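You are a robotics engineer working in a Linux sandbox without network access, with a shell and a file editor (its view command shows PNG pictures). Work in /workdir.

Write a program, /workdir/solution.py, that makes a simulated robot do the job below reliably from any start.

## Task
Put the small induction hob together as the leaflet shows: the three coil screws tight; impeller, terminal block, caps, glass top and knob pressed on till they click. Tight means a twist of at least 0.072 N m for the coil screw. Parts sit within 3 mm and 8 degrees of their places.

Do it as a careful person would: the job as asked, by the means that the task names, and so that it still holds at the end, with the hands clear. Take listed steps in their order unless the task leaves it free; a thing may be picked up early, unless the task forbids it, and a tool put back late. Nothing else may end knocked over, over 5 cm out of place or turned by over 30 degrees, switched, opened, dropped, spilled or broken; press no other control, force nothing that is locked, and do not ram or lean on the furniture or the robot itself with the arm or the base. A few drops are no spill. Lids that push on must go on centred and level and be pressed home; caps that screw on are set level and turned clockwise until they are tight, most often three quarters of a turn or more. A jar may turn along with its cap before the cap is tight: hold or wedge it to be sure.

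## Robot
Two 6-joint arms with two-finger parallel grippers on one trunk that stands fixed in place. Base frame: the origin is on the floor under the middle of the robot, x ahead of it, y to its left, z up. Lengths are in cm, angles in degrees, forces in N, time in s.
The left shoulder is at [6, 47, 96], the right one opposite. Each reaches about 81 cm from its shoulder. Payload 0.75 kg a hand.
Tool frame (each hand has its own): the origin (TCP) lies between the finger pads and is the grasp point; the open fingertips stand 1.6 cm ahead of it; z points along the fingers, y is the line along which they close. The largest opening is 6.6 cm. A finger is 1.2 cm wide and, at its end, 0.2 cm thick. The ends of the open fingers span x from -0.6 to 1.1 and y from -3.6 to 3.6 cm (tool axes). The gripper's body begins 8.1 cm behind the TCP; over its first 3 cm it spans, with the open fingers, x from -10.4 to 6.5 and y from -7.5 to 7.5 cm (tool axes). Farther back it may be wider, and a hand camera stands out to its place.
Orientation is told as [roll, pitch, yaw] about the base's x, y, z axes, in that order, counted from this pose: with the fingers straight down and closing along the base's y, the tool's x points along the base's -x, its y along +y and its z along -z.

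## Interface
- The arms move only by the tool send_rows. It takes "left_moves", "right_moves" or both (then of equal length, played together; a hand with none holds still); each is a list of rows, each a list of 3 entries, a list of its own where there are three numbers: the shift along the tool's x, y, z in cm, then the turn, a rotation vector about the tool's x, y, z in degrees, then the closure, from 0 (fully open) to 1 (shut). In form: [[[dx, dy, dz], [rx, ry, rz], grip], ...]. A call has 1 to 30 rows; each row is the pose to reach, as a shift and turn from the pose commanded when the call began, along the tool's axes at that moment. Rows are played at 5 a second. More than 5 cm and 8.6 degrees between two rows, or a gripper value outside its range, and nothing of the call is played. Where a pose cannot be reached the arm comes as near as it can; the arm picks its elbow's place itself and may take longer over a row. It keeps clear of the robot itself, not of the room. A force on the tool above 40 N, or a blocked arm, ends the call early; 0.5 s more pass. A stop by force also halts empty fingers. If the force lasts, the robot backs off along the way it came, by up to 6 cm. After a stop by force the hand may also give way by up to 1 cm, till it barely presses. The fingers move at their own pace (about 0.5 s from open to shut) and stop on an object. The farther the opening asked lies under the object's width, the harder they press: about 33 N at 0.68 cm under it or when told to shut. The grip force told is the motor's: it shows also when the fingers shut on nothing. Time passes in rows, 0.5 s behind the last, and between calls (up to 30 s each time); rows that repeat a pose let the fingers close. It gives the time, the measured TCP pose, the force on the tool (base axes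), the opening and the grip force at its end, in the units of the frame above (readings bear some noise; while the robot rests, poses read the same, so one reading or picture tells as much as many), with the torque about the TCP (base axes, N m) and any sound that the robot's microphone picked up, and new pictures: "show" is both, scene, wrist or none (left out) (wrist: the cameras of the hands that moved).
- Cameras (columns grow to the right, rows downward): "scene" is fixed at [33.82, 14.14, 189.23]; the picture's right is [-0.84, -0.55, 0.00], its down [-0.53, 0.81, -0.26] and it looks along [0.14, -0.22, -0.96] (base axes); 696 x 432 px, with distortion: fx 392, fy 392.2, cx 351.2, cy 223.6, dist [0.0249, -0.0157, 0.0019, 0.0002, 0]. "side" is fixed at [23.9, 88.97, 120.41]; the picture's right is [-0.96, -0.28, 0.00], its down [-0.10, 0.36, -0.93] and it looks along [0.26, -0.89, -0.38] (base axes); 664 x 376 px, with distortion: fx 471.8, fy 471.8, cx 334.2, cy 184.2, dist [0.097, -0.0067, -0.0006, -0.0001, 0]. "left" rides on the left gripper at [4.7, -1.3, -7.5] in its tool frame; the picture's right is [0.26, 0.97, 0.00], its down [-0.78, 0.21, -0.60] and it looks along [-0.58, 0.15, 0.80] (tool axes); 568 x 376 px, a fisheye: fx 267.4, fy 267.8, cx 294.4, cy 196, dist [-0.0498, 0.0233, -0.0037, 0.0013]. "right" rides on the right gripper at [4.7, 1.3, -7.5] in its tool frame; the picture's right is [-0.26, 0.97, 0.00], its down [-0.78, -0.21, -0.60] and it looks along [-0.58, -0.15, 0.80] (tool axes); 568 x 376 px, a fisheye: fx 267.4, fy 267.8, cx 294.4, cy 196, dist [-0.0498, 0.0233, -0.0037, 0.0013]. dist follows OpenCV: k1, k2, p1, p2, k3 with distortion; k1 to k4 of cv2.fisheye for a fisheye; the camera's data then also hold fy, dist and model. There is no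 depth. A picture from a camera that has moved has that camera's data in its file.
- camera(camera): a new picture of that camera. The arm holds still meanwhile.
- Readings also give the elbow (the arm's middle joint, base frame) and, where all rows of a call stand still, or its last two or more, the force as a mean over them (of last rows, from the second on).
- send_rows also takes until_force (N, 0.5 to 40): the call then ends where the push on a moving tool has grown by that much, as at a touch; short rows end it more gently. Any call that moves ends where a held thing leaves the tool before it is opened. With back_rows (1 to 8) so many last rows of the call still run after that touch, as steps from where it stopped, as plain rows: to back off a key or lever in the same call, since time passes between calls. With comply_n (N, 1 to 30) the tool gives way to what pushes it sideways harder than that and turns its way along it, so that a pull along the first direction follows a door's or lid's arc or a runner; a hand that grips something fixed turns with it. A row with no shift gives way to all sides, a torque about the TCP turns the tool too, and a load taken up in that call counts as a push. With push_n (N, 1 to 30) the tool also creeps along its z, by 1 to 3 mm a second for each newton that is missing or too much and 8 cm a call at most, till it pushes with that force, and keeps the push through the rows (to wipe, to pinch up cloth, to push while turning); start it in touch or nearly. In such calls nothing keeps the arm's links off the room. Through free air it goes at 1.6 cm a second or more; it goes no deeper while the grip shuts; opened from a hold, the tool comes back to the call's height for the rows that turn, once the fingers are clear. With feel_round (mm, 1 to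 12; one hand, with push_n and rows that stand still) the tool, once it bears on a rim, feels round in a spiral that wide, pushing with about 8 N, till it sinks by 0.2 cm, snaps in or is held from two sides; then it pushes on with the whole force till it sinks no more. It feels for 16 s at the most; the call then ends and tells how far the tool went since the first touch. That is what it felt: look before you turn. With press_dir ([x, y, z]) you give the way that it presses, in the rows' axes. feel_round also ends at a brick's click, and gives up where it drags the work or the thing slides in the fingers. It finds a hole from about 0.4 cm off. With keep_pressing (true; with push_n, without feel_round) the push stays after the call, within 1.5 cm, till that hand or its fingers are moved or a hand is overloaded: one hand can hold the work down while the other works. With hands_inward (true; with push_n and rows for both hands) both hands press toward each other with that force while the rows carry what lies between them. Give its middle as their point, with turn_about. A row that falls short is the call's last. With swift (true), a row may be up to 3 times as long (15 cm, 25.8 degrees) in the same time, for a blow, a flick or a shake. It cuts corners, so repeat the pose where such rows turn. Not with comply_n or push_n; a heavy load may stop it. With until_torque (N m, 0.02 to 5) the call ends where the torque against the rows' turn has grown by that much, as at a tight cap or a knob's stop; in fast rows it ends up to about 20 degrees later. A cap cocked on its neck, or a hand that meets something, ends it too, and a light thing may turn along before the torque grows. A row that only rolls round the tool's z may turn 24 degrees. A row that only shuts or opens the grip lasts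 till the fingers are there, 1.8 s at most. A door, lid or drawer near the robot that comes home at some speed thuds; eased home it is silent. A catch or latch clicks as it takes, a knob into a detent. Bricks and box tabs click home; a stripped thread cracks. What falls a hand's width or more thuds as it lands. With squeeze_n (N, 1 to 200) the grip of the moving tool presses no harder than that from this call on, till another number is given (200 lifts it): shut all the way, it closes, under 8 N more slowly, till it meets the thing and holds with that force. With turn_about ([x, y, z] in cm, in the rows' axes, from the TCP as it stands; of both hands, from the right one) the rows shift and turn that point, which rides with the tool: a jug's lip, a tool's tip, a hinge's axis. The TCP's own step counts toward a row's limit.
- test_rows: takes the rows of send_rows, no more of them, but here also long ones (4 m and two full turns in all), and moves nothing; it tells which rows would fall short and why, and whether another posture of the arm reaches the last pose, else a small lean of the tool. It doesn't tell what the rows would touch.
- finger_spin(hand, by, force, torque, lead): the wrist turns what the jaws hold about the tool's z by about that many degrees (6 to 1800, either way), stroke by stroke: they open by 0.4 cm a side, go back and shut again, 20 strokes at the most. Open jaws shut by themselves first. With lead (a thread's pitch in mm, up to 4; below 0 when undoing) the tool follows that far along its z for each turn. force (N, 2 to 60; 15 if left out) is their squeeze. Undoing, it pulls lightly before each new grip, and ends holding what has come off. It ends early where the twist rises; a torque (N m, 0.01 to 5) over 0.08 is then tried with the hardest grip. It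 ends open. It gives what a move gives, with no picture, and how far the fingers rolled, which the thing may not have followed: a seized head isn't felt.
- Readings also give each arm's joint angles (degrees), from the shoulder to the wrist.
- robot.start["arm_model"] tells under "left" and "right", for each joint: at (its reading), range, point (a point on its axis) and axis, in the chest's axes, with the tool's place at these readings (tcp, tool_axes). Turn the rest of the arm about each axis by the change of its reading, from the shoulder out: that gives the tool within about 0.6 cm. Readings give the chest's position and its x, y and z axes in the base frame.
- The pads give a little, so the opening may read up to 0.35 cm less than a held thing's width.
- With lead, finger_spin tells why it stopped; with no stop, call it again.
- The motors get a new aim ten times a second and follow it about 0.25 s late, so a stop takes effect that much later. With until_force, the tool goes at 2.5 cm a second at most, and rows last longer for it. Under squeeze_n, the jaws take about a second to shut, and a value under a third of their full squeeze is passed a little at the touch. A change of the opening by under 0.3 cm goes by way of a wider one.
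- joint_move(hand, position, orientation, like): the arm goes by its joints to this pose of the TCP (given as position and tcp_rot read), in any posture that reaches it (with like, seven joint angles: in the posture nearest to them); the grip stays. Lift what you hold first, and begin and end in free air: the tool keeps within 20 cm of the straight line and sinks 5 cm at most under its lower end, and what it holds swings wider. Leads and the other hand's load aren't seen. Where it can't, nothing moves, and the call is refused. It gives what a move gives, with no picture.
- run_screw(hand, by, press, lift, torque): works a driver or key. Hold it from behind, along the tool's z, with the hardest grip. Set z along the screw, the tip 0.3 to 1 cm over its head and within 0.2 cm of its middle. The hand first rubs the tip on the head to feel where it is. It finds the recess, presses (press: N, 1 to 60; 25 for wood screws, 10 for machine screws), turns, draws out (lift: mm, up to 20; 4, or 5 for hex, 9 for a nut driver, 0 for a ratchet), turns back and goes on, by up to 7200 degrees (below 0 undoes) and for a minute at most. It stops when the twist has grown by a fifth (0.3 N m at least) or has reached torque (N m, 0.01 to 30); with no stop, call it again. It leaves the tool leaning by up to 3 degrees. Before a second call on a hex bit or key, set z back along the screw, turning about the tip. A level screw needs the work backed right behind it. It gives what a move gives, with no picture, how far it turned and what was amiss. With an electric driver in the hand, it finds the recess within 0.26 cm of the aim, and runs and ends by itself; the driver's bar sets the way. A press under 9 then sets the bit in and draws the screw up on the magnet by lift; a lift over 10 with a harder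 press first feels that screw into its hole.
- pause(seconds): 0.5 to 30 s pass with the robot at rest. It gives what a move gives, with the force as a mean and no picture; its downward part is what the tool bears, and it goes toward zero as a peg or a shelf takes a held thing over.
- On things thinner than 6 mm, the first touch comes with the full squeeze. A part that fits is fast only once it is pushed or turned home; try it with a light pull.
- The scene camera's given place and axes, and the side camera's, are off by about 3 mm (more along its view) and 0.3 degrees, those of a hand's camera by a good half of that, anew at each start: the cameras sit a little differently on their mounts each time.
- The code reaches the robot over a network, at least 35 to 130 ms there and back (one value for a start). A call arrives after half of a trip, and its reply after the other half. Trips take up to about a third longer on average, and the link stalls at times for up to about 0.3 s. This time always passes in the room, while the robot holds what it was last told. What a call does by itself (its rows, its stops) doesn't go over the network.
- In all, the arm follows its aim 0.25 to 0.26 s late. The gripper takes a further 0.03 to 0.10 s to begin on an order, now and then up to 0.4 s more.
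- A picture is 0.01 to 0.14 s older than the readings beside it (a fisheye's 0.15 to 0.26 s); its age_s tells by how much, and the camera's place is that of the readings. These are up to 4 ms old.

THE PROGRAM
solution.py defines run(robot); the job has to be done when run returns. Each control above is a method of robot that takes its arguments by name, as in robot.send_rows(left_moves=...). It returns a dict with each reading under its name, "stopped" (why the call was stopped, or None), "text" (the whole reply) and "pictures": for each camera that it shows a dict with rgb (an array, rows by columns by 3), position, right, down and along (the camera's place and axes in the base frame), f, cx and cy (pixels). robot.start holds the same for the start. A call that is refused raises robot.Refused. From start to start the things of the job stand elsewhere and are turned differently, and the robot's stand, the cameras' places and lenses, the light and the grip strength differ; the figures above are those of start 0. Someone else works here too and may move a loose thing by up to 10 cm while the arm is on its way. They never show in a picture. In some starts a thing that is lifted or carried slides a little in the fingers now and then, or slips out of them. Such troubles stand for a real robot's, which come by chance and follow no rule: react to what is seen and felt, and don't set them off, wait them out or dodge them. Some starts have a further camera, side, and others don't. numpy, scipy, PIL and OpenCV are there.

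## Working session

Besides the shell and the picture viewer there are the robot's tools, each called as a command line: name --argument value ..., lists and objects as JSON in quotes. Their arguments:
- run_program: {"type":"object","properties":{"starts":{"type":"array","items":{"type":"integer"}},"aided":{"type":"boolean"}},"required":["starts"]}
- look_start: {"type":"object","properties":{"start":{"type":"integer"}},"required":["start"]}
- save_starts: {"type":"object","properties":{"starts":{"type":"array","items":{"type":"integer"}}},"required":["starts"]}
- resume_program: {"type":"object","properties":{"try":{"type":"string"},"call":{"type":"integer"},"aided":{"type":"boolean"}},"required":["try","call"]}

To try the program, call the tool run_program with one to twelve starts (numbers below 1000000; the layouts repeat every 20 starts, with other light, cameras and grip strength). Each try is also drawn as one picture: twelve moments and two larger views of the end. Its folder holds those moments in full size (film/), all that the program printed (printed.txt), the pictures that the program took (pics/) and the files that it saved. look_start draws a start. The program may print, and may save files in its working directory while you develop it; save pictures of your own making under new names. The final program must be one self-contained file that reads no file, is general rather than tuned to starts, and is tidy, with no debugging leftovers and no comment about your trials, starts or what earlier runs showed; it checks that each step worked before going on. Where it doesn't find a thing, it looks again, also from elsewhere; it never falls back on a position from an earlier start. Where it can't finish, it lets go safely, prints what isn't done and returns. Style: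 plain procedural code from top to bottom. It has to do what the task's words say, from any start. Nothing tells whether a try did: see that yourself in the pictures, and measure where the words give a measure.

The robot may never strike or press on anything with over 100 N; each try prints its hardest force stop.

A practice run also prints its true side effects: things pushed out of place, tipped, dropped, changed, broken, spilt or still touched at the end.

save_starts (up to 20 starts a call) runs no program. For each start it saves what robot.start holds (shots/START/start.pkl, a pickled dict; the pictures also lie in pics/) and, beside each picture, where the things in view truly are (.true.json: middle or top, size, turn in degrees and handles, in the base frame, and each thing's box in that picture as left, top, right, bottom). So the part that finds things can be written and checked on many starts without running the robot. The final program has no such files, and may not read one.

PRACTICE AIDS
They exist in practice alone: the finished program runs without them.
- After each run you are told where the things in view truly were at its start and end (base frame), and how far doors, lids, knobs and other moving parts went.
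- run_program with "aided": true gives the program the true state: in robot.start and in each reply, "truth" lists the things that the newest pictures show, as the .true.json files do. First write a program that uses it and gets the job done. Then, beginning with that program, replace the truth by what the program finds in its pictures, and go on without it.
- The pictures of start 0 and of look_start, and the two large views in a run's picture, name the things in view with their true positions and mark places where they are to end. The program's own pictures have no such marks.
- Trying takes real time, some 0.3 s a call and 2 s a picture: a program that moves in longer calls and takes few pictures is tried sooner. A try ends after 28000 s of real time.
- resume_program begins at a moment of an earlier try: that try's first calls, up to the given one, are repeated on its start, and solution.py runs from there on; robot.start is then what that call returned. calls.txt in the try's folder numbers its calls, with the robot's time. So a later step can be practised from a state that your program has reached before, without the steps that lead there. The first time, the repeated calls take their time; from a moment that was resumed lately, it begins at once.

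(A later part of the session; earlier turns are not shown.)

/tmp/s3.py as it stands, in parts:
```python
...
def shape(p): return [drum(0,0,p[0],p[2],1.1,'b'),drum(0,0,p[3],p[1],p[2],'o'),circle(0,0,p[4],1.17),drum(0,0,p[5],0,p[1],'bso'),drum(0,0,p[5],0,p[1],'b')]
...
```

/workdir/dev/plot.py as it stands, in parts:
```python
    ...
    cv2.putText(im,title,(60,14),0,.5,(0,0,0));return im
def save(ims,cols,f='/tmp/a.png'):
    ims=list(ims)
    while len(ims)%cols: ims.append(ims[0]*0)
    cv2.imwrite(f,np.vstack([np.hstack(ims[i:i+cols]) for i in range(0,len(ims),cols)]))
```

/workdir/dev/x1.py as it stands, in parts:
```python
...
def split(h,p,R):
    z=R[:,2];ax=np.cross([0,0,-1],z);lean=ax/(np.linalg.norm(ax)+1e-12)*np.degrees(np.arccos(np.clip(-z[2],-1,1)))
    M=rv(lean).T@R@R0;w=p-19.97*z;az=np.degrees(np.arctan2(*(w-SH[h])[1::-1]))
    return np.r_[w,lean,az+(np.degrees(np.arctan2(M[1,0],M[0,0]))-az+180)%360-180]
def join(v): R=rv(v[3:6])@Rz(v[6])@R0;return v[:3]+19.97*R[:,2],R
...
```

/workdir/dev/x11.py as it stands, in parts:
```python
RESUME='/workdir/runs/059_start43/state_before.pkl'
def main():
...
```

run_program --starts '[59,60,61,62,63,64,65,66,67,68,69,70]'

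```text
start 59: the program ran to its end; ended at 3044 s after 1963 calls; force stops 0; side effects: none; picture: runs/067_start59/film.png
truly, at the start (base frame, cm): cooling fan frame middle [69.8, -41.5, 76.0], turned -90.0 degrees; green power module middle [49.8, -23.5, 77.1], turned -90.0 degrees; key and display strip middle [39.8, -1.5, 78.1], turned -90.0 degrees; touch key spring middle [52.8, -34.5, 76.0], turned -90.0 degrees; touch key spring middle [52.8, -39.0, 76.0], turned -90.0 degrees; air baffle middle [46.8, -41.5, 76.3], turned -90.0 degrees; induction coil middle [65.4, -25.5, 76.8], turned -90.0 degrees; sensor holder middle [52.8, -43.5, 75.9], turned -90.0 degrees; heat sensor middle [40.8, -32.5, 76.0], turned -90.0 degrees; fan impeller middle [60.3, -41.5, 75.9], turned -90.0 degrees; red retaining cap middle [39.8, 15.0, 75.8], turned -90.0 degrees; red retaining cap middle [39.8, 19.4, 75.8], turned -90.0 degrees; red retaining cap middle [39.8, 23.8, 75.8], turned -90.0 degrees; red retaining cap middle [39.8, 28.2, 75.8], turned -90.0 degrees; mains terminal block middle [46.8, -34.0, 76.0], turned -90.0 degrees; coil screw middle [40.8, -17.5, 75.8], turned -90.0 degrees
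truly, at the end (base frame, cm): cooling fan frame middle [66.7, -11.5, 77.2], turned -86.0 degrees; green power module middle [61.9, -0.5, 77.6], turned -86.0 degrees; key and display strip middle [45.2, -5.5, 81.1], turned -86.0 degrees; touch key spring middle [44.9, 0.0, 80.2], turned -145.0 degrees; touch key spring middle [45.1, -2.6, 80.2], turned -177.0 degrees; air baffle middle [60.0, -12.0, 77.5], turned -86.0 degrees; induction coil middle [60.5, -4.5, 79.4], turned -86.0 degrees; sensor holder middle [59.5, -4.5, 79.9], turned 159.0 degrees; heat sensor middle [59.4, -4.4, 80.6], turned 131.0 degrees; fan impeller middle [66.7, -11.5, 77.9], turned 49.0 degrees; red retaining cap middle [44.7, 2.1, 80.0], turned -71.0 degrees; red retaining cap middle [45.7, -13.2, 80.0], turned -136.0 degrees; red retaining cap middle [65.1, -6.0, 77.5], turned 130.0 degrees; red retaining cap middle [58.7, 4.9, 77.5], turned -163.0 degrees; mains terminal block middle [68.6, 3.1, 77.3], turned -86.0 degrees; glass hob top middle [57.0, -4.7, 80.6], turned -86.0 degrees
Could not slide the glass top aside: the glass top is not where it was.
Could not tighten a screw: the screwdriver has shifted in the hand.
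The hob is put together.

start 60: the program ran to its end; ended at 2544 s after 1768 calls; force stops 0; side effects: none; picture: runs/067_start60/film.png
truly, at the start (base frame, cm): cooling fan frame middle [69.8, -41.5, 76.0], turned -90.0 degrees; green power module middle [49.8, -23.5, 77.1], turned -90.0 degrees; key and display strip middle [39.8, -1.5, 78.1], turned -90.0 degrees; touch key spring middle [52.8, -34.5, 76.0], turned -90.0 degrees; touch key spring middle [52.8, -39.0, 76.0], turned -90.0 degrees; air baffle middle [46.8, -41.5, 76.3], turned -90.0 degrees; induction coil middle [65.4, -25.5, 76.8], turned -90.0 degrees; sensor holder middle [52.8, -43.5, 75.9], turned -90.0 degrees; heat sensor middle [40.8, -32.5, 76.0], turned -90.0 degrees; fan impeller middle [60.3, -41.5, 75.9], turned -90.0 degrees; red retaining cap middle [39.8, 15.0, 75.8], turned -90.0 degrees; red retaining cap middle [39.8, 19.4, 75.8], turned -90.0 degrees; red retaining cap middle [39.8, 23.8, 75.8], turned -90.0 degrees; red retaining cap middle [39.8, 28.2, 75.8], turned -90.0 degrees; mains terminal block middle [46.8, -34.0, 76.0], turned -90.0 degrees; coil screw middle [40.8, -17.5, 75.8], turned -90.0 degrees
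truly, at the end (base frame, cm): cooling fan frame middle [66.6, -11.4, 77.2], turned -86.0 degrees; green power module middle [61.9, -0.4, 77.6], turned -86.0 degrees; key and display strip middle [45.2, -5.3, 81.1], turned -86.0 degrees; touch key spring middle [44.8, 0.1, 80.2], turned -144.0 degrees; air baffle middle [59.9, -11.9, 77.5], turned -86.0 degrees; induction coil middle [60.4, -4.4, 79.4], turned -86.0 degrees; sensor holder middle [59.4, -4.4, 79.9], turned 164.0 degrees; fan impeller middle [66.6, -11.4, 77.9], turned 49.0 degrees; red retaining cap middle [44.6, 2.3, 80.0], turned -71.0 degrees; red retaining cap middle [45.6, -13.0, 80.0], turned -145.0 degrees; red retaining cap middle [65.0, -6.0, 77.5], turned -177.0 degrees; red retaining cap middle [58.7, 5.0, 77.5], turned -162.0 degrees; mains terminal block middle [68.6, 3.2, 77.3], turned -86.0 degrees; glass hob top middle [56.9, -4.6, 80.6], turned -86.0 degrees; power knob middle [45.5, -10.1, 82.7], turned -87.0 degrees; stubby screwdriver middle [39.9, 36.9, 76.8], turned -92.0 degrees
The hob is put together.

start 61: the program ran to its end; ended at 2710 s after 1820 calls; force stops 0; side effects: none; picture: runs/067_start61/film.png
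truly, at the start (base frame, cm): cooling fan frame middle [69.8, -41.5, 76.0], turned -90.0 degrees; green power module middle [49.8, -23.5, 77.1], turned -90.0 degrees; key and display strip middle [39.8, -1.5, 78.1], turned -90.0 degrees; touch key spring middle [52.8, -34.5, 76.0], turned -90.0 degrees; touch key spring middle [52.8, -39.0, 76.0], turned -90.0 degrees; air baffle middle [46.8, -41.5, 76.3], turned -90.0 degrees; induction coil middle [65.4, -25.5, 76.8], turned -90.0 degrees; sensor holder middle [52.8, -43.5, 75.9], turned -90.0 degrees; heat sensor middle [40.8, -32.5, 76.0], turned -90.0 degrees; fan impeller middle [60.3, -41.5, 75.9], turned -90.0 degrees; red retaining cap middle [39.8, 15.0, 75.8], turned -90.0 degrees; red retaining cap middle [39.8, 19.4, 75.8], turned -90.0 degrees; red retaining cap middle [39.8, 23.8, 75.8], turned -90.0 degrees; red retaining cap middle [39.8, 28.2, 75.8], turned -90.0 degrees; mains terminal block middle [46.8, -34.0, 76.0], turned -90.0 degrees; coil screw middle [40.8, -17.5, 75.8], turned -90.0 degrees
truly, at the end (base frame, cm): cooling fan frame middle [66.4, -11.0, 77.2], turned -87.0 degrees; green power module middle [61.8, 0.1, 77.6], turned -87.0 degrees; key and display strip middle [45.0, -4.5, 81.1], turned -87.0 degrees; induction coil middle [60.3, -3.8, 79.4], turned -87.0 degrees; fan impeller middle [66.4, -11.0, 77.9], turned 47.0 degrees; red retaining cap middle [44.6, 3.1, 80.0], turned -72.0 degrees; red retaining cap middle [45.4, -12.3, 80.0], turned -101.0 degrees; red retaining cap middle [64.9, -5.5, 77.5], turned 154.0 degrees; red retaining cap middle [58.7, 5.6, 77.5], turned -163.0 degrees; mains terminal block middle [68.6, 3.6, 77.3], turned -87.0 degrees; glass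 hob top middle [56.8, -4.0, 80.6], turned -87.0 degrees; power knob middle [45.3, -9.3, 82.7], turned -87.0 degrees; stubby screwdriver middle [40.0, 37.0, 76.8], turned -90.0 degrees
The hob is put together.

start 62: the program ran to its end; ended at 3045 s after 1997 calls; force stops 0; side effects: none; picture: runs/067_start62/film.png
truly, at the start (base frame, cm): cooling fan frame middle [69.8, -41.5, 76.0], turned -90.0 degrees; green power module middle [49.8, -23.5, 77.1], turned -90.0 degrees; key and display strip middle [39.8, -1.5, 78.1], turned -90.0 degrees; touch key spring middle [52.8, -34.5, 76.0], turned -90.0 degrees; touch key spring middle [52.8, -39.0, 76.0], turned -90.0 degrees; air baffle middle [46.8, -41.5, 76.3], turned -90.0 degrees; induction coil middle [65.4, -25.5, 76.8], turned -90.0 degrees; sensor holder middle [52.8, -43.5, 75.9], turned -90.0 degrees; heat sensor middle [40.8, -32.5, 76.0], turned -90.0 degrees; fan impeller middle [60.3, -41.5, 75.9], turned -90.0 degrees; red retaining cap middle [39.8, 15.0, 75.8], turned -90.0 degrees; red retaining cap middle [39.8, 19.4, 75.8], turned -90.0 degrees; red retaining cap middle [39.8, 23.8, 75.8], turned -90.0 degrees; red retaining cap middle [39.8, 28.2, 75.8], turned -90.0 degrees; mains terminal block middle [46.8, -34.0, 76.0], turned -90.0 degrees; coil screw middle [40.8, -17.5, 75.8], turned -90.0 degrees
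truly, at the end (base frame, cm): cooling fan frame middle [66.3, -11.9, 77.2], turned -88.0 degrees; green power module middle [62.0, -0.7, 77.6], turned -88.0 degrees; key and display strip middle [45.1, -5.0, 81.1], turned -88.0 degrees; touch key spring middle [45.0, -2.2, 80.2], turned -163.0 degrees; air baffle middle [59.6, -12.1, 77.5], turned -88.0 degrees; induction coil middle [60.4, -4.6, 79.4], turned -88.0 degrees; sensor holder middle [59.4, -4.6, 79.9], turned 161.0 degrees; heat sensor middle [59.4, -4.5, 80.6], turned 166.0 degrees; fan impeller middle [66.3, -11.9, 77.9], turned 47.0 degrees; red retaining cap middle [44.8, 2.6, 80.0], turned -73.0 degrees; red retaining cap middle [45.3, -12.8, 80.0], turned -147.0 degrees; red retaining cap middle [64.9, -6.4, 77.5], turned 179.0 degrees; red retaining cap middle [59.0, 4.9, 77.5], turned -167.0 degrees; mains terminal block middle [68.8, 2.7, 77.3], turned -89.0 degrees; glass hob top middle [56.8, -4.7, 80.6], turned -88.0 degrees; power knob middle [45.2, -9.8, 82.7], turned -89.0 degrees
Could not fit the key strip: the fingers landed on the key strip.
Could not tighten a screw: the screwdriver has shifted in the hand.
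Could not tighten a screw: the screwdriver has shifted in the hand.
The hob is put together.

start 63: the program ran to its end; ended at 2855 s after 1943 calls; force stops 0; side effects: none; picture: runs/067_start63/film.png
truly, at the start (base frame, cm): cooling fan frame middle [69.8, -41.5, 76.0], turned -90.0 degrees; green power module middle [49.8, -23.5, 77.1], turned -90.0 degrees; key and display strip middle [39.8, -1.5, 78.1], turned -90.0 degrees; touch key spring middle [52.8, -34.5, 76.0], turned -90.0 degrees; touch key spring middle [52.8, -39.0, 76.0], turned -90.0 degrees; air baffle middle [46.8, -41.5, 76.3], turned -90.0 degrees; induction coil middle [65.4, -25.5, 76.8], turned -90.0 degrees; sensor holder middle [52.8, -43.5, 75.9], turned -90.0 degrees; heat sensor middle [40.8, -32.5, 76.0], turned -90.0 degrees; fan impeller middle [60.3, -41.5, 75.9], turned -90.0 degrees; red retaining cap middle [39.8, 15.0, 75.8], turned -90.0 degrees; red retaining cap middle [39.8, 19.4, 75.8], turned -90.0 degrees; red retaining cap middle [39.8, 23.8, 75.8], turned -90.0 degrees; red retaining cap middle [39.8, 28.2, 75.8], turned -90.0 degrees; mains terminal block middle [46.8, -34.0, 76.0], turned -90.0 degrees; coil screw middle [40.8, -17.5, 75.8], turned -90.0 degrees
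truly, at the end (base frame, cm): cooling fan frame middle [65.9, -11.3, 77.2], turned -90.0 degrees; green power module middle [61.9, 0.0, 77.6], turned -89.0 degrees; key and display strip middle [44.9, -3.9, 81.1], turned -90.0 degrees; touch key spring middle [44.8, 1.6, 80.2], turned -170.0 degrees; touch key spring middle [44.8, -1.1, 80.2], turned -165.0 degrees; air baffle middle [59.2, -11.3, 77.5], turned -90.0 degrees; induction coil middle [60.2, -3.9, 79.4], turned -90.0 degrees; sensor holder middle [59.2, -3.8, 79.9], turned -87.0 degrees; heat sensor middle [59.2, -3.8, 80.6], turned -88.0 degrees; fan impeller middle [66.0, -11.2, 77.9], turned 45.0 degrees; red retaining cap middle [44.8, 3.7, 80.0], turned -80.0 degrees; red retaining cap middle [44.9, -11.7, 80.0], turned -147.0 degrees; red retaining cap middle [64.7, -5.7, 77.5], turned 179.0 degrees; red retaining cap middle [59.0, 5.6, 77.5], turned -169.0 degrees; mains terminal block middle [68.8, 3.2, 77.3], turned -90.0 degrees; glass hob top middle [56.6, -3.9, 80.6], turned -90.0 degrees
Could not fit the cap: the cap has slid in the fingers.
Could not set the glass top on: the glass top does not come up.
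Could not put the screwdriver back: stopped in row 6 (left hand): the held thing left the tool; the commanded pose is now the measured one.
The hob is put together.

start 64: the program ran to its end; ended at 2518 s after 1763 calls; force stops 0; side effects: none; picture: runs/067_start64/film.png
truly, at the start (base frame, cm): cooling fan frame middle [69.8, -41.5, 76.0], turned -90.0 degrees; green power module middle [49.8, -23.5, 77.1], turned -90.0 degrees; key and display strip middle [39.8, -1.5, 78.1], turned -90.0 degrees; touch key spring middle [52.8, -34.5, 76.0], turned -90.0 degrees; touch key spring middle [52.8, -39.0, 76.0], turned -90.0 degrees; air baffle middle [46.8, -41.5, 76.3], turned -90.0 degrees; induction coil middle [65.4, -25.5, 76.8], turned -90.0 degrees; sensor holder middle [52.8, -43.5, 75.9], turned -90.0 degrees; heat sensor middle [40.8, -32.5, 76.0], turned -90.0 degrees; fan impeller middle [60.3, -41.5, 75.9], turned -90.0 degrees; red retaining cap middle [39.8, 15.0, 75.8], turned -90.0 degrees; red retaining cap middle [39.8, 19.4, 75.8], turned -90.0 degrees; red retaining cap middle [39.8, 23.8, 75.8], turned -90.0 degrees; red retaining cap middle [39.8, 28.2, 75.8], turned -90.0 degrees; mains terminal block middle [46.8, -34.0, 76.0], turned -90.0 degrees; coil screw middle [40.8, -17.5, 75.8], turned -90.0 degrees
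truly, at the end (base frame, cm): cooling fan frame middle [66.5, -11.5, 77.2], turned -87.0 degrees; green power module middle [61.8, -0.4, 77.6], turned -87.0 degrees; key and display strip middle [45.1, -5.2, 81.1], turned -87.0 degrees; air baffle middle [59.8, -11.8, 77.5], turned -87.0 degrees; induction coil middle [60.4, -4.3, 79.4], turned -87.0 degrees; sensor holder middle [59.3, -4.4, 79.9], turned 170.0 degrees; fan impeller middle [66.5, -11.4, 77.9], turned 48.0 degrees; red retaining cap middle [44.6, 2.5, 80.0], turned -72.0 degrees; red retaining cap middle [45.5, -12.9, 80.0], turned -101.0 degrees; red retaining cap middle [64.9, -6.0, 77.5], turned 154.0 degrees; red retaining cap middle [58.7, 5.1, 77.5], turned -163.0 degrees; mains terminal block middle [68.6, 3.1, 77.3], turned -86.0 degrees; glass hob top middle [56.8, -4.6, 80.6], turned -87.0 degrees; power knob middle [45.3, -10.0, 82.7], turned -87.0 degrees; stubby screwdriver middle [40.2, 37.0, 76.8], turned -90.0 degrees
The hob is put together.

start 65: the program ran to its end; ended at 3275 s after 1769 calls; force stops 0; side effects: none; picture: runs/067_start65/film.png
truly, at the start (base frame, cm): cooling fan frame middle [69.8, -41.5, 76.0], turned -90.0 degrees; green power module middle [49.8, -23.5, 77.1], turned -90.0 degrees; key and display strip middle [39.8, -1.5, 78.1], turned -90.0 degrees; touch key spring middle [52.8, -34.5, 76.0], turned -90.0 degrees; touch key spring middle [52.8, -39.0, 76.0], turned -90.0 degrees; air baffle middle [46.8, -41.5, 76.3], turned -90.0 degrees; induction coil middle [65.4, -25.5, 76.8], turned -90.0 degrees; sensor holder middle [52.8, -43.5, 75.9], turned -90.0 degrees; heat sensor middle [40.8, -32.5, 76.0], turned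 -90.0 degrees; fan impeller middle [60.3, -41.5, 75.9], turned -90.0 degrees; red retaining cap middle [39.8, 15.0, 75.8], turned -90.0 degrees; red retaining cap middle [39.8, 19.4, 75.8], turned -90.0 degrees; red retaining cap middle [39.8, 23.8, 75.8], turned -90.0 degrees; red retaining cap middle [39.8, 28.2, 75.8], turned -90.0 degrees; mains terminal block middle [46.8, -34.0, 76.0], turned -90.0 degrees; coil screw middle [40.8, -17.5, 75.8], turned -90.0 degrees
truly, at the end (base frame, cm): cooling fan frame middle [61.2, 8.8, 77.2], turned 0.0 degrees; green power module middle [49.9, 4.8, 77.6], turned 0.0 degrees; key and display strip middle [53.6, -12.1, 81.1], turned 0.0 degrees; touch key spring middle [50.7, -12.1, 80.2], turned -43.0 degrees; touch key spring middle [48.1, -12.1, 80.2], turned -60.0 degrees; air baffle middle [61.2, 2.1, 77.5], turned 0.0 degrees; induction coil middle [53.7, 3.2, 79.4], turned 0.0 degrees; sensor holder middle [52.8, -43.5, 75.9], turned -90.0 degrees; heat sensor middle [40.8, -32.5, 76.0], turned -90.0 degrees; fan impeller middle [61.2, 8.8, 77.9], turned 134.0 degrees; red retaining cap middle [45.9, -12.1, 80.0], turned 14.0 degrees; red retaining cap middle [61.3, -12.2, 80.0], turned -60.0 degrees; red retaining cap middle [55.6, 7.7, 77.5], turned -97.0 degrees; red retaining cap middle [44.1, 2.1, 77.5], turned -76.0 degrees; mains terminal block middle [46.7, 11.9, 77.3], turned 0.0 degrees; coil screw middle [46.9, -1.9, 79.3], turned -66.0 degrees
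Could not fit the spring: the spring is not where it was.
Could not fit the spring: the screw is nowhere to be seen.
Could not fit the spring: the fingers missed the spring.
Could not fit the spring: the fingers missed the spring.
Could not fit the spring: the fingers missed the spring.
Could not fit the spring: the fingers missed the spring.
Could not fit the spring: the fingers missed the spring.
Could not fit the screw: the fingers missed the screw.
Could not fit the screw: the screw is not where it was.
Could not fit the screw: the screw is nowhere to be seen.
Could not fit the screw: the screw is nowhere to be seen.
Could not fit the screw: the screw is nowhere to be seen.
Could not fit the screw: the screw is nowhere to be seen.
Could not fit the screw: the screw is nowhere to be seen.
Could not fit the screw: the screw is nowhere to be seen.
Not done: fit the screw, fit the screw, fit the screw, tighten a screw, tighten a screw, tighten a screw, fit the sensor holder, fit the heat sensor, lay the screwdriver aside, set the glass top on, press the glass top home, fit the knob, put the screwdriver back.

start 66: the program ran to its end; ended at 2770 s after 1859 calls; force stops 0; side effects: none; picture: runs/067_start66/film.png
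truly, at the start (base frame, cm): cooling fan frame middle [69.8, -41.5, 76.0], turned -90.0 degrees; green power module middle [49.8, -23.5, 77.1], turned -90.0 degrees; key and display strip middle [39.8, -1.5, 78.1], turned -90.0 degrees; touch key spring middle [52.8, -34.5, 76.0], turned -90.0 degrees; touch key spring middle [52.8, -39.0, 76.0], turned -90.0 degrees; air baffle middle [46.8, -41.5, 76.3], turned -90.0 degrees; induction coil middle [65.4, -25.5, 76.8], turned -90.0 degrees; sensor holder middle [52.8, -43.5, 75.9], turned -90.0 degrees; heat sensor middle [40.8, -32.5, 76.0], turned -90.0 degrees; fan impeller middle [60.3, -41.5, 75.9], turned -90.0 degrees; red retaining cap middle [39.8, 15.0, 75.8], turned -90.0 degrees; red retaining cap middle [39.8, 19.4, 75.8], turned -90.0 degrees; red retaining cap middle [39.8, 23.8, 75.8], turned -90.0 degrees; red retaining cap middle [39.8, 28.2, 75.8], turned -90.0 degrees; mains terminal block middle [46.8, -34.0, 76.0], turned -90.0 degrees; coil screw middle [40.8, -17.5, 75.8], turned -90.0 degrees
truly, at the end (base frame, cm): cooling fan frame middle [66.3, -11.7, 77.2], turned -89.0 degrees; green power module middle [62.0, -0.5, 77.6], turned -89.0 degrees; key and display strip middle [45.1, -4.7, 81.1], turned -89.0 degrees; air baffle middle [59.6, -11.8, 77.5], turned -89.0 degrees; induction coil middle [60.4, -4.3, 79.4], turned -89.0 degrees; sensor holder middle [59.3, -4.3, 79.9], turned -178.0 degrees; fan impeller middle [66.3, -11.6, 77.9], turned 47.0 degrees; red retaining cap middle [44.9, 3.0, 80.0], turned -90.0 degrees; red retaining cap middle [45.2, -12.4, 80.0], turned -103.0 degrees; red retaining cap middle [64.9, -6.2, 77.5], turned -180.0 degrees; red retaining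 cap middle [59.0, 5.1, 77.5], turned -169.0 degrees; mains terminal block middle [68.9, 2.9, 77.3], turned -89.0 degrees; glass hob top middle [56.8, -4.5, 80.6], turned -89.0 degrees; power knob middle [45.2, -9.5, 82.7], turned -89.0 degrees; stubby screwdriver middle [40.1, 37.0, 76.8], turned -90.0 degrees
Could not tighten a screw: the screwdriver has shifted in the hand.
The hob is put together.

start 67: the program ran to its end; ended at 4309 s after 2748 calls; force stops 0; side effects: none; picture: runs/067_start67/film.png
truly, at the start (base frame, cm): cooling fan frame middle [69.8, -41.5, 76.0], turned -90.0 degrees; green power module middle [49.8, -23.5, 77.1], turned -90.0 degrees; key and display strip middle [39.8, -1.5, 78.1], turned -90.0 degrees; touch key spring middle [52.8, -34.5, 76.0], turned -90.0 degrees; touch key spring middle [52.8, -39.0, 76.0], turned -90.0 degrees; air baffle middle [46.8, -41.5, 76.3], turned -90.0 degrees; induction coil middle [65.4, -25.5, 76.8], turned -90.0 degrees; sensor holder middle [52.8, -43.5, 75.9], turned -90.0 degrees; heat sensor middle [40.8, -32.5, 76.0], turned -90.0 degrees; fan impeller middle [60.3, -41.5, 75.9], turned -90.0 degrees; red retaining cap middle [39.8, 15.0, 75.8], turned -90.0 degrees; red retaining cap middle [39.8, 19.4, 75.8], turned -90.0 degrees; red retaining cap middle [39.8, 23.8, 75.8], turned -90.0 degrees; red retaining cap middle [39.8, 28.2, 75.8], turned -90.0 degrees; mains terminal block middle [46.8, -34.0, 76.0], turned -90.0 degrees; coil screw middle [40.8, -17.5, 75.8], turned -90.0 degrees
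truly, at the end (base frame, cm): cooling fan frame middle [65.8, -11.9, 77.2], turned -90.0 degrees; green power module middle [61.8, -0.6, 77.6], turned -90.0 degrees; key and display strip middle [44.8, -4.4, 81.1], turned -90.0 degrees; touch key spring middle [44.8, 1.1, 80.2], turned -102.0 degrees; air baffle middle [59.1, -11.9, 77.5], turned -90.0 degrees; induction coil middle [60.2, -4.4, 79.4], turned -90.0 degrees; sensor holder middle [59.1, -4.4, 79.9], turned 180.0 degrees; heat sensor middle [59.2, -4.3, 80.6], turned -178.0 degrees; fan impeller middle [65.8, -11.9, 77.9], turned 45.0 degrees; red retaining cap middle [44.8, 3.3, 80.0], turned -75.0 degrees; red retaining cap middle [44.8, -12.1, 80.0], turned -102.0 degrees; red retaining cap middle [64.6, -6.4, 77.5], turned 177.0 degrees; red retaining cap middle [59.0, 5.0, 77.5], turned -166.0 degrees; mains terminal block middle [68.8, 2.5, 77.3], turned -91.0 degrees; glass hob top middle [56.6, -4.4, 80.6], turned -90.0 degrees; power knob middle [44.8, -9.2, 82.7], turned -91.0 degrees
Could not tighten a screw: the screwdriver has shifted in the hand.
Could not tighten a screw: the screwdriver has shifted in the hand.
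Could not tighten a screw: the screwdriver has shifted in the hand.
Could not tighten a screw: the screwdriver has shifted in the hand.
Could not tighten a screw: the screwdriver has shifted in the hand.
Could not tighten a screw: the screwdriver has shifted in the hand.
Could not tighten a screw: the screwdriver has shifted in the hand.
Could not tighten a screw: the screwdriver has shifted in the hand.
Could not tighten a screw: the screwdriver has shifted in the hand.
Could not tighten a screw: the screwdriver has shifted in the hand.
The hob is put together.

start 68: the program ran to its end; ended at 2680 s after 1861 calls; force stops 0; side effects: none; picture: runs/067_start68/film.png
truly, at the start (base frame, cm): cooling fan frame middle [69.8, -41.5, 76.0], turned -90.0 degrees; green power module middle [49.8, -23.5, 77.1], turned -90.0 degrees; key and display strip middle [39.8, -1.5, 78.1], turned -90.0 degrees; touch key spring middle [52.8, -34.5, 76.0], turned -90.0 degrees; touch key spring middle [52.8, -39.0, 76.0], turned -90.0 degrees; air baffle middle [46.8, -41.5, 76.3], turned -90.0 degrees; induction coil middle [65.4, -25.5, 76.8], turned -90.0 degrees; sensor holder middle [52.8, -43.5, 75.9], turned -90.0 degrees; heat sensor middle [40.8, -32.5, 76.0], turned -90.0 degrees; fan impeller middle [60.3, -41.5, 75.9], turned -90.0 degrees; red retaining cap middle [39.8, 15.0, 75.8], turned -90.0 degrees; red retaining cap middle [39.8, 19.4, 75.8], turned -90.0 degrees; red retaining cap middle [39.8, 23.8, 75.8], turned -90.0 degrees; red retaining cap middle [39.8, 28.2, 75.8], turned -90.0 degrees; mains terminal block middle [46.8, -34.0, 76.0], turned -90.0 degrees; coil screw middle [40.8, -17.5, 75.8], turned -90.0 degrees
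truly, at the end (base frame, cm): cooling fan frame middle [66.5, -11.7, 77.2], turned -87.0 degrees; green power module middle [61.8, -0.6, 77.6], turned -87.0 degrees; key and display strip middle [45.1, -5.4, 81.1], turned -87.0 degrees; air baffle middle [59.8, -12.1, 77.5], turned -87.0 degrees; induction coil middle [60.4, -4.6, 79.4], turned -87.0 degrees; fan impeller middle [66.5, -11.6, 77.9], turned 48.0 degrees; red retaining cap middle [44.6, 2.2, 80.0], turned -72.0 degrees; red retaining cap middle [45.5, -13.1, 80.0], turned -95.0 degrees; red retaining cap middle [64.9, -6.2, 77.5], turned 153.0 degrees; red retaining cap middle [58.7, 4.9, 77.5], turned -167.0 degrees; mains terminal block middle [68.6, 2.9, 77.3], turned -87.0 degrees; glass hob top middle [56.8, -4.8, 80.6], turned -86.0 degrees; power knob middle [45.4, -10.2, 82.7], turned -86.0 degrees; stubby screwdriver middle [39.9, 37.0, 76.8], turned -94.0 degrees
Could not fit the fan frame: the fingers landed on the fan frame.
The hob is put together.

start 69: the program ran to its end; ended at 2956 s after 1997 calls; force stops 0; side effects: none; picture: runs/067_start69/film.png
truly, at the start (base frame, cm): cooling fan frame middle [69.8, -41.5, 76.0], turned -90.0 degrees; green power module middle [49.8, -23.5, 77.1], turned -90.0 degrees; key and display strip middle [39.8, -1.5, 78.1], turned -90.0 degrees; touch key spring middle [52.8, -34.5, 76.0], turned -90.0 degrees; touch key spring middle [52.8, -39.0, 76.0], turned -90.0 degrees; air baffle middle [46.8, -41.5, 76.3], turned -90.0 degrees; induction coil middle [65.4, -25.5, 76.8], turned -90.0 degrees; sensor holder middle [52.8, -43.5, 75.9], turned -90.0 degrees; heat sensor middle [40.8, -32.5, 76.0],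 turned -90.0 degrees; fan impeller middle [60.3, -41.5, 75.9], turned -90.0 degrees; red retaining cap middle [39.8, 15.0, 75.8], turned -90.0 degrees; red retaining cap middle [39.8, 19.4, 75.8], turned -90.0 degrees; red retaining cap middle [39.8, 23.8, 75.8], turned -90.0 degrees; red retaining cap middle [39.8, 28.2, 75.8], turned -90.0 degrees; mains terminal block middle [46.8, -34.0, 76.0], turned -90.0 degrees; coil screw middle [40.8, -17.5, 75.8], turned -90.0 degrees
truly, at the end (base frame, cm): cooling fan frame middle [66.6, -11.4, 77.2], turned -86.0 degrees; green power module middle [61.8, -0.4, 77.6], turned -86.0 degrees; key and display strip middle [45.1, -5.3, 81.1], turned -86.0 degrees; touch key spring middle [44.8, 0.1, 80.2], turned -146.0 degrees; touch key spring middle [44.9, -2.5, 80.2], turned -162.0 degrees; air baffle middle [59.9, -11.8, 77.5], turned -86.0 degrees; induction coil middle [60.3, -4.3, 79.4], turned -86.0 degrees; sensor holder middle [59.3, -4.3, 79.9], turned 164.0 degrees; heat sensor middle [59.3, -4.3, 80.6], turned 50.0 degrees; fan impeller middle [66.6, -11.3, 77.9], turned 49.0 degrees; red retaining cap middle [44.5, 2.3, 80.0], turned -71.0 degrees; red retaining cap middle [45.6, -13.0, 80.0], turned -133.0 degrees; red retaining cap middle [65.0, -5.9, 77.5], turned 154.0 degrees; red retaining cap middle [58.6, 5.1, 77.5], turned -162.0 degrees; mains terminal block middle [68.5, 3.3, 77.3], turned -86.0 degrees; glass hob top middle [56.8, -4.5, 80.6], turned -86.0 degrees
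Could not fit the fan frame: the fingers landed on the fan frame.
Could not tighten a screw: the screwdriver has shifted in the hand.
The hob is put together.

start 70: the program ran to its end; ended at 2885 s after 1971 calls; force stops 0; side effects: none; picture: runs/067_start70/film.png
truly, at the start (base frame, cm): cooling fan frame middle [69.8, -41.5, 76.0], turned -90.0 degrees; green power module middle [49.8, -23.5, 77.1], turned -90.0 degrees; key and display strip middle [39.8, -1.5, 78.1], turned -90.0 degrees; touch key spring middle [52.8, -34.5, 76.0], turned -90.0 degrees; touch key spring middle [52.8, -39.0, 76.0], turned -90.0 degrees; air baffle middle [46.8, -41.5, 76.3], turned -90.0 degrees; induction coil middle [65.4, -25.5, 76.8], turned -90.0 degrees; sensor holder middle [52.8, -43.5, 75.9], turned -90.0 degrees; heat sensor middle [40.8, -32.5, 76.0], turned -90.0 degrees; fan impeller middle [60.3, -41.5, 75.9], turned -90.0 degrees; red retaining cap middle [39.8, 15.0, 75.8], turned -90.0 degrees; red retaining cap middle [39.8, 19.4, 75.8], turned -90.0 degrees; red retaining cap middle [39.8, 23.8, 75.8], turned -90.0 degrees; red retaining cap middle [39.8, 28.2, 75.8], turned -90.0 degrees; mains terminal block middle [46.8, -34.0, 76.0], turned -90.0 degrees; coil screw middle [40.8, -17.5, 75.8], turned -90.0 degrees
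truly, at the end (base frame, cm): cooling fan frame middle [66.0, -11.9, 77.2], turned -89.0 degrees; green power module middle [61.8, -0.7, 77.6], turned -89.0 degrees; key and display strip middle [44.9, -4.8, 81.1], turned -89.0 degrees; touch key spring middle [44.8, 0.6, 80.2], turned -148.0 degrees; touch key spring middle [44.8, -2.0, 80.2], turned -149.0 degrees; air baffle middle [59.3, -12.1, 77.5], turned -89.0 degrees; induction coil middle [60.2, -4.6, 79.4], turned -89.0 degrees; sensor holder middle [59.2, -4.6, 79.9], turned -179.0 degrees; fan impeller middle [66.0, -11.9, 77.9], turned 46.0 degrees; red retaining cap middle [44.7, 2.8, 80.0], turned -74.0 degrees; red retaining cap middle [45.0, -12.6, 80.0], turned -146.0 degrees; red retaining cap middle [64.7, -6.4, 77.5], turned 179.0 degrees; red retaining cap middle [58.8, 4.9, 77.5], turned -165.0 degrees; mains terminal block middle [68.7, 2.6, 77.3], turned -89.0 degrees; glass hob top middle [56.6, -4.7, 80.6], turned -89.0 degrees; power knob middle [44.9, -9.6, 82.7], turned -89.0 degrees
Could not fit the fan frame: the fan frame is not where it was.
Could not tighten a screw: stopped in row 7 (left hand): the held thing left the tool; the commanded pose is now the measured one.
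Could not tighten a screw: the screwdriver has shifted in the hand.
The hob is put together.
```

```bash
cd /workdir; cp solution.py /tmp/solution067.py; cp -r src /tmp/src067; ls runs/067_start65 runs/067_start65/film; ls runs/067_start65/pics | wc -l; ls runs/067_start65/pics | head -8; ls runs/067_start65/pics | tail -3; head -c 900 runs/067_start65/calls.txt; echo; sed -n 700,702p runs/067_start65/calls.txt | cut -c1-700; ls -la --time-style=full-iso runs/067_*/printed.txt | cut -c30-
```

```text
runs/067_start65:
calls.txt
film
film.png
pics
printed.txt
solution.py

runs/067_start65/film:
00_0s.png
01_51s.png
02_177s.png
03_280s.png
04_428s.png
05_806s.png
06_992s.png
07_1437s.png
08_1782s.png
09_2194s.png
10_3016s.png
11_3275s.png
924
000_left.json
000_left.png
000_right.json
000_right.png
000_scene.json
000_scene.png
000_side.json
000_side.png
995_right.png
997_right.json
997_right.png
1 0.8 s joint_move
2 5.8 s send_rows
3 6.6 s joint_move
4 9.4 s send_rows
5 9.5 s camera
6 13.1 s send_rows
7 13.9 s send_rows
8 16.3 s send_rows
9 17.1 s send_rows
10 19.3 s send_rows
11 20.1 s send_rows
12 22.6 s send_rows
13 23.3 s send_rows
14 25.8 s send_rows
15 26.5 s send_rows
16 28.5 s send_rows
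17 29.3 s send_rows
18 31.1 s send_rows
19 31.9 s send_rows
20 34.7 s send_rows
21 35.5 s send_rows
22 38.7 s send_rows
23 39.5 s send_rows
24 43.1 s send_rows
25 46.5 s send_rows
26 47.3 s send_rows
27 50.7 s send_rows
28 51.5 s send_rows
29 53.5 s send_rows
30 54.3 s send_rows
31 57.9 s send_rows
32 60.3 s send_rows
33 61.2 s send_rows
34 63.8 s send_rows
35 64.6 s send_rows
36 66.9 s send_rows
37 67.7 s send_rows
38 70.1 s send_rows
39 70.9 s send_rows
40 73.3 s send_rows
41 74.1 s send_rows
42 76.1 s send_rows
43 76.9 s send_rows
44 78.7 s send_rows
45 79.5 s send_rows
46 82.3 s send_
700 1126.4 s send_rows
701 1127.4 s send_rows
702 1128.2 s send_rows
 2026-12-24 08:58:49.773228849 +0000 runs/067_start59/printed.txt
 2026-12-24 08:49:26.059933688 +0000 runs/067_start60/printed.txt
 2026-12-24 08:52:11.275913090 +0000 runs/067_start61/printed.txt
 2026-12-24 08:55:36.333443528 +0000 runs/067_start62/printed.txt
 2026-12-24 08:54:17.317931108 +0000 runs/067_start63/printed.txt
 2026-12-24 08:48:33.752652946 +0000 runs/067_start64/printed.txt
 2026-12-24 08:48:48.275727160 +0000 runs/067_start65/printed.txt
 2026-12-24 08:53:49.961217891 +0000 runs/067_start66/printed.txt
 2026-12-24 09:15:56.707045166 +0000 runs/067_start67/printed.txt
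 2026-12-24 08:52:40.321437399 +0000 runs/067_start68/printed.txt
 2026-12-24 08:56:15.565223213 +0000 runs/067_start69/printed.txt
 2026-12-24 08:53:43.781816347 +0000 runs/067_start70/printed.txt
```

```bash
cd /workdir && cat > dev/pics.py <<'E'
# pics.py folder cols scale n... : pictures by call number (a-b for all in a range)
import sys,glob,cv2,numpy as np,os
d=glob.glob('/workdir/runs/'+sys.argv[1].replace(':','_start'))[0]
F=sorted(glob.glob(d+'/pics/*.png'),key=lambda f:int(os.path.basename(f).split('_')[0]));N=[int(os.path.basename(f).split('_')[0]) for f in F]
if len(sys.argv)==2: print(' '.join(os.path.basename(f).split('.')[0].replace('_left','L').replace('_right','R') for f in F));sys.exit()
cols,sc=int(sys.argv[2]),float(sys.argv[3]);ims=[]
for a in sys.argv[4:]:
    c='c' in a;a=a.strip('c');lo,hi=map(int,a.split('-')) if '-' in a else (int(a),)*2
    for f,n in zip(F,N):
        if lo<=n<=hi:
            im=cv2.imread(f)[::-1,::-1];h,w=im.shape[:2]
            if c: im=im[int(h*.45):int(h*.95),int(w*.25):int(w*.75)]
            im=cv2.resize(im,(int(568*sc),int(376*sc)),interpolation=cv2.INTER_CUBIC);cv2.putText(im,os.path.basename(f)[:-4],(5,20),0,.6,(0,255,255),2);ims.append(im)
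ims+=[0*ims[0]]*(-len(ims)%cols)
cv2.imwrite('/tmp/a.png',np.vstack([np.hstack(ims[i:i+cols]) for i in range(0,len(ims),cols)]))
E
python dev/pics.py 067:65 | cut -c1-1500; cat runs/067_start65/pics/997_right.json; python - <<'E'
import cv2,glob,numpy as np
F=sorted(glob.glob('/workdir/runs/067_start65/film/*'))
ims=[cv2.resize(cv2.imread(F[i]),None,fx=1.3,fy=1.3,interpolation=cv2.INTER_CUBIC) for i in (5,6,7,11)]
cv2.imwrite('/tmp/a.png',np.vstack([np.hstack(ims[:2]),np.hstack(ims[2:])]))
E
```

```text
000_scene 000L 000R 000_side 006_scene 008L 011L 013L 016L 018L 021L 023L 026L 028L 032L 035L 037L 041R 044R 046R 049R 051R 054R 056R 059R 061R 065R 068R 070R 074L 093L 094R 118L 119R 136L 137R 162R 176R 178R 198L 199R 225L 226R 245R 261R 263R 282R 285R 298R 300R 320R 323R 336R 338R 353R 368R 370R 387R 391L 392R 409L 411R 436L 449L 451L 469L 471L 482L 484L 501L 514L 516L 534L 535R 558L 559R 579L 590L 592L 612L 625L 627L 644L 645R 661R 673L 675L 677L 679L 681L 684L 687R 689R 691R 693R 695R 697R 700L 702L 705L 707L 709L 711L 714R 716R 718R 720R 722R 724R 728L 730L 732L 734L 736L 738L 741R 743R 745R 747R 749R 751R 764L 766L 768L 770L 772L 774L 777R 779R 781R 783R 785R 787R 791L 793L 795L 797L 799L 801L 804R 806R 808R 810R 812R 814R 817R 838L 840L 842L 844L 846L 848L 851R 853R 855R 857R 859R 861R 864R 883L 885L 887L 889L 891L 893L 896R 898R 900R 902R 904R 906R 909R 929L 931L 933L 935L 937L 939L 942R 944R 946R 948R 950R 952R 955R 974L 976L 978L 980L 982L 984L 987R 989R 991R 993R 995R 997R 1000R 1020L 1022L 1024L 1026L 1028L 1030L 1033R 1035R 1037R 1039R 1041R 1043R 1046R 1059R 1061R 1077R 1079R 1091R 1093R 1111R 1113R 1127R 1129R 1160R 1162R 1180R 1182L 1183R 1198R 1212R 1214R 1233R 1235R 1259L 1261L 1263L 1265L 1267L 1269L 1273R 1275R 1277R 1279R 1281R 1283R 1285L 1286R 1300R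 1312L 1314L 1316L 1318L 1320L 1322L 1325R 1328R 1330R 1332R 1334R 1336R 1339L 1341L 1343L 1345L 1347L 1349L 1352R 1354R 1356R 1358R 1360R 1362R 1365L 1367L 1369L 1371L 1374L 1376L 1379R 1381R 1383R 1385R 138
{"position": [49.91, -16.63, 94.1], "right": [-0.6793, 0.7308, 0.0668], "down": [0.4965, 0.3905, 0.7752], "along": [0.5405, 0.5597, -0.6282], "f": 267.4, "cx": 294.4, "cy": 196.0, "fy": 267.8, "dist": [-0.0498, 0.0233, -0.0037, 0.0013], "model": "fisheye", "age_s": 0.219}
```

View /tmp/a.png

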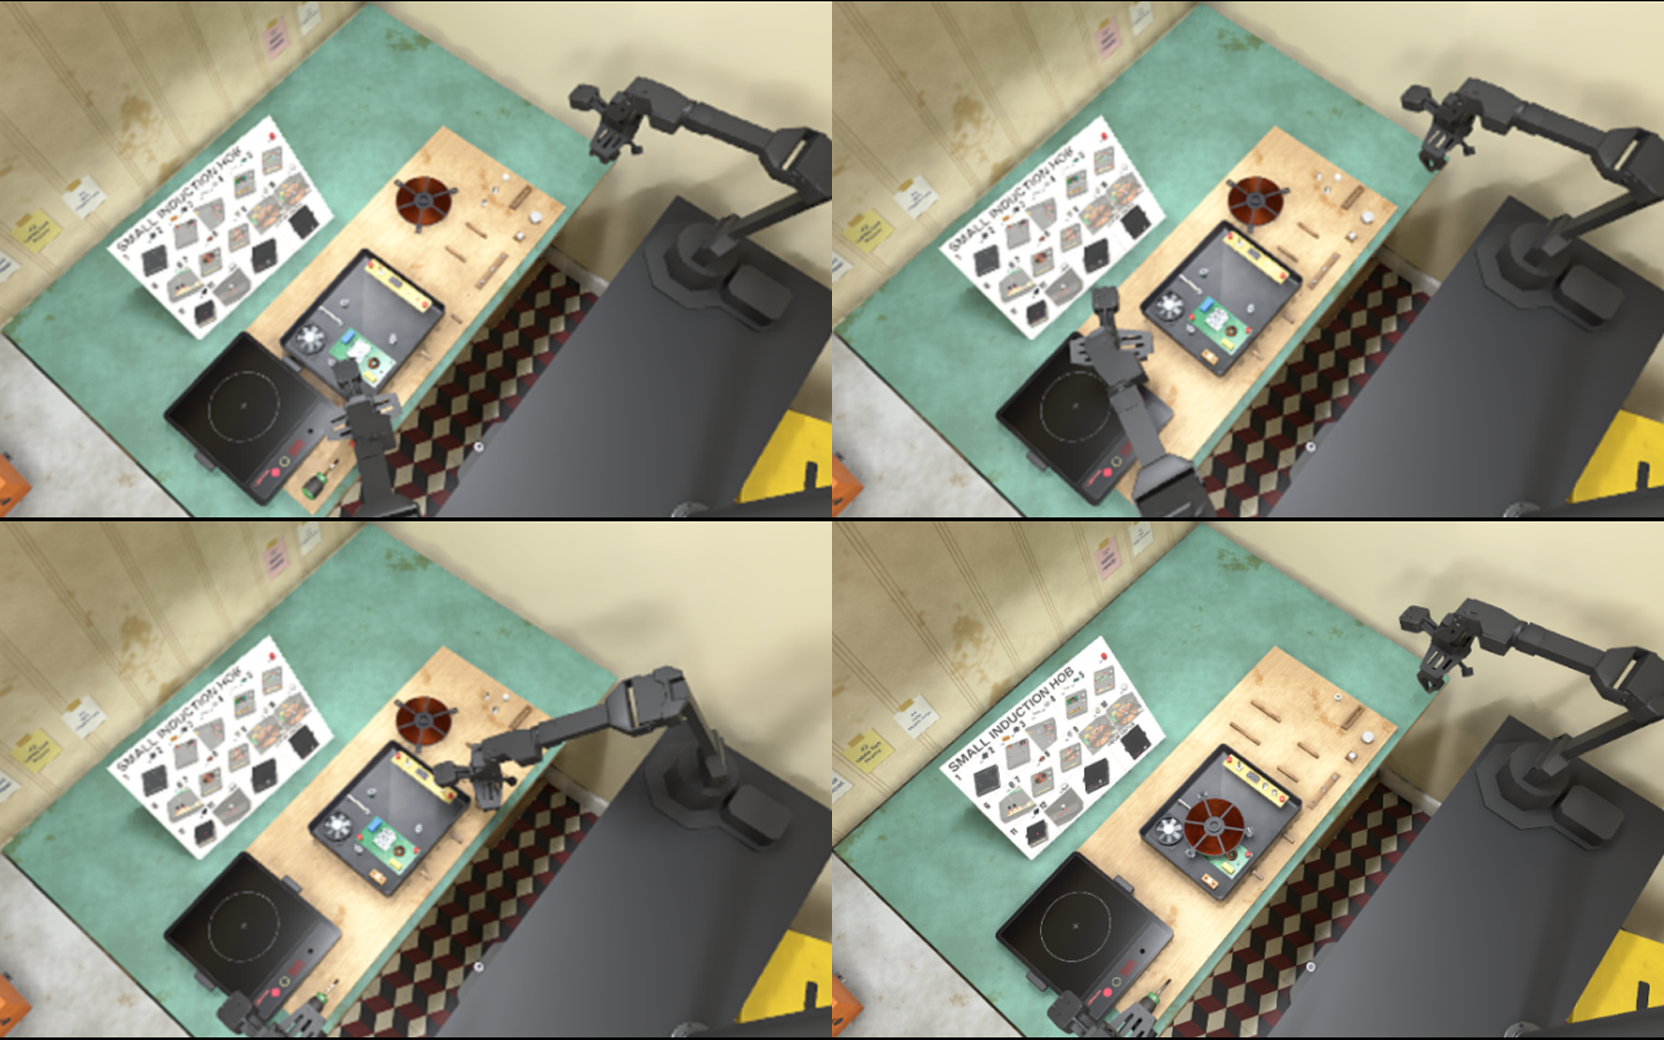

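```bash
cd /workdir && python dev/pics.py 067:65 3 0.95 661 817 1046 1198c 1212c 1214c 1233c 1235c 1300c
```

```text
(no output)
```

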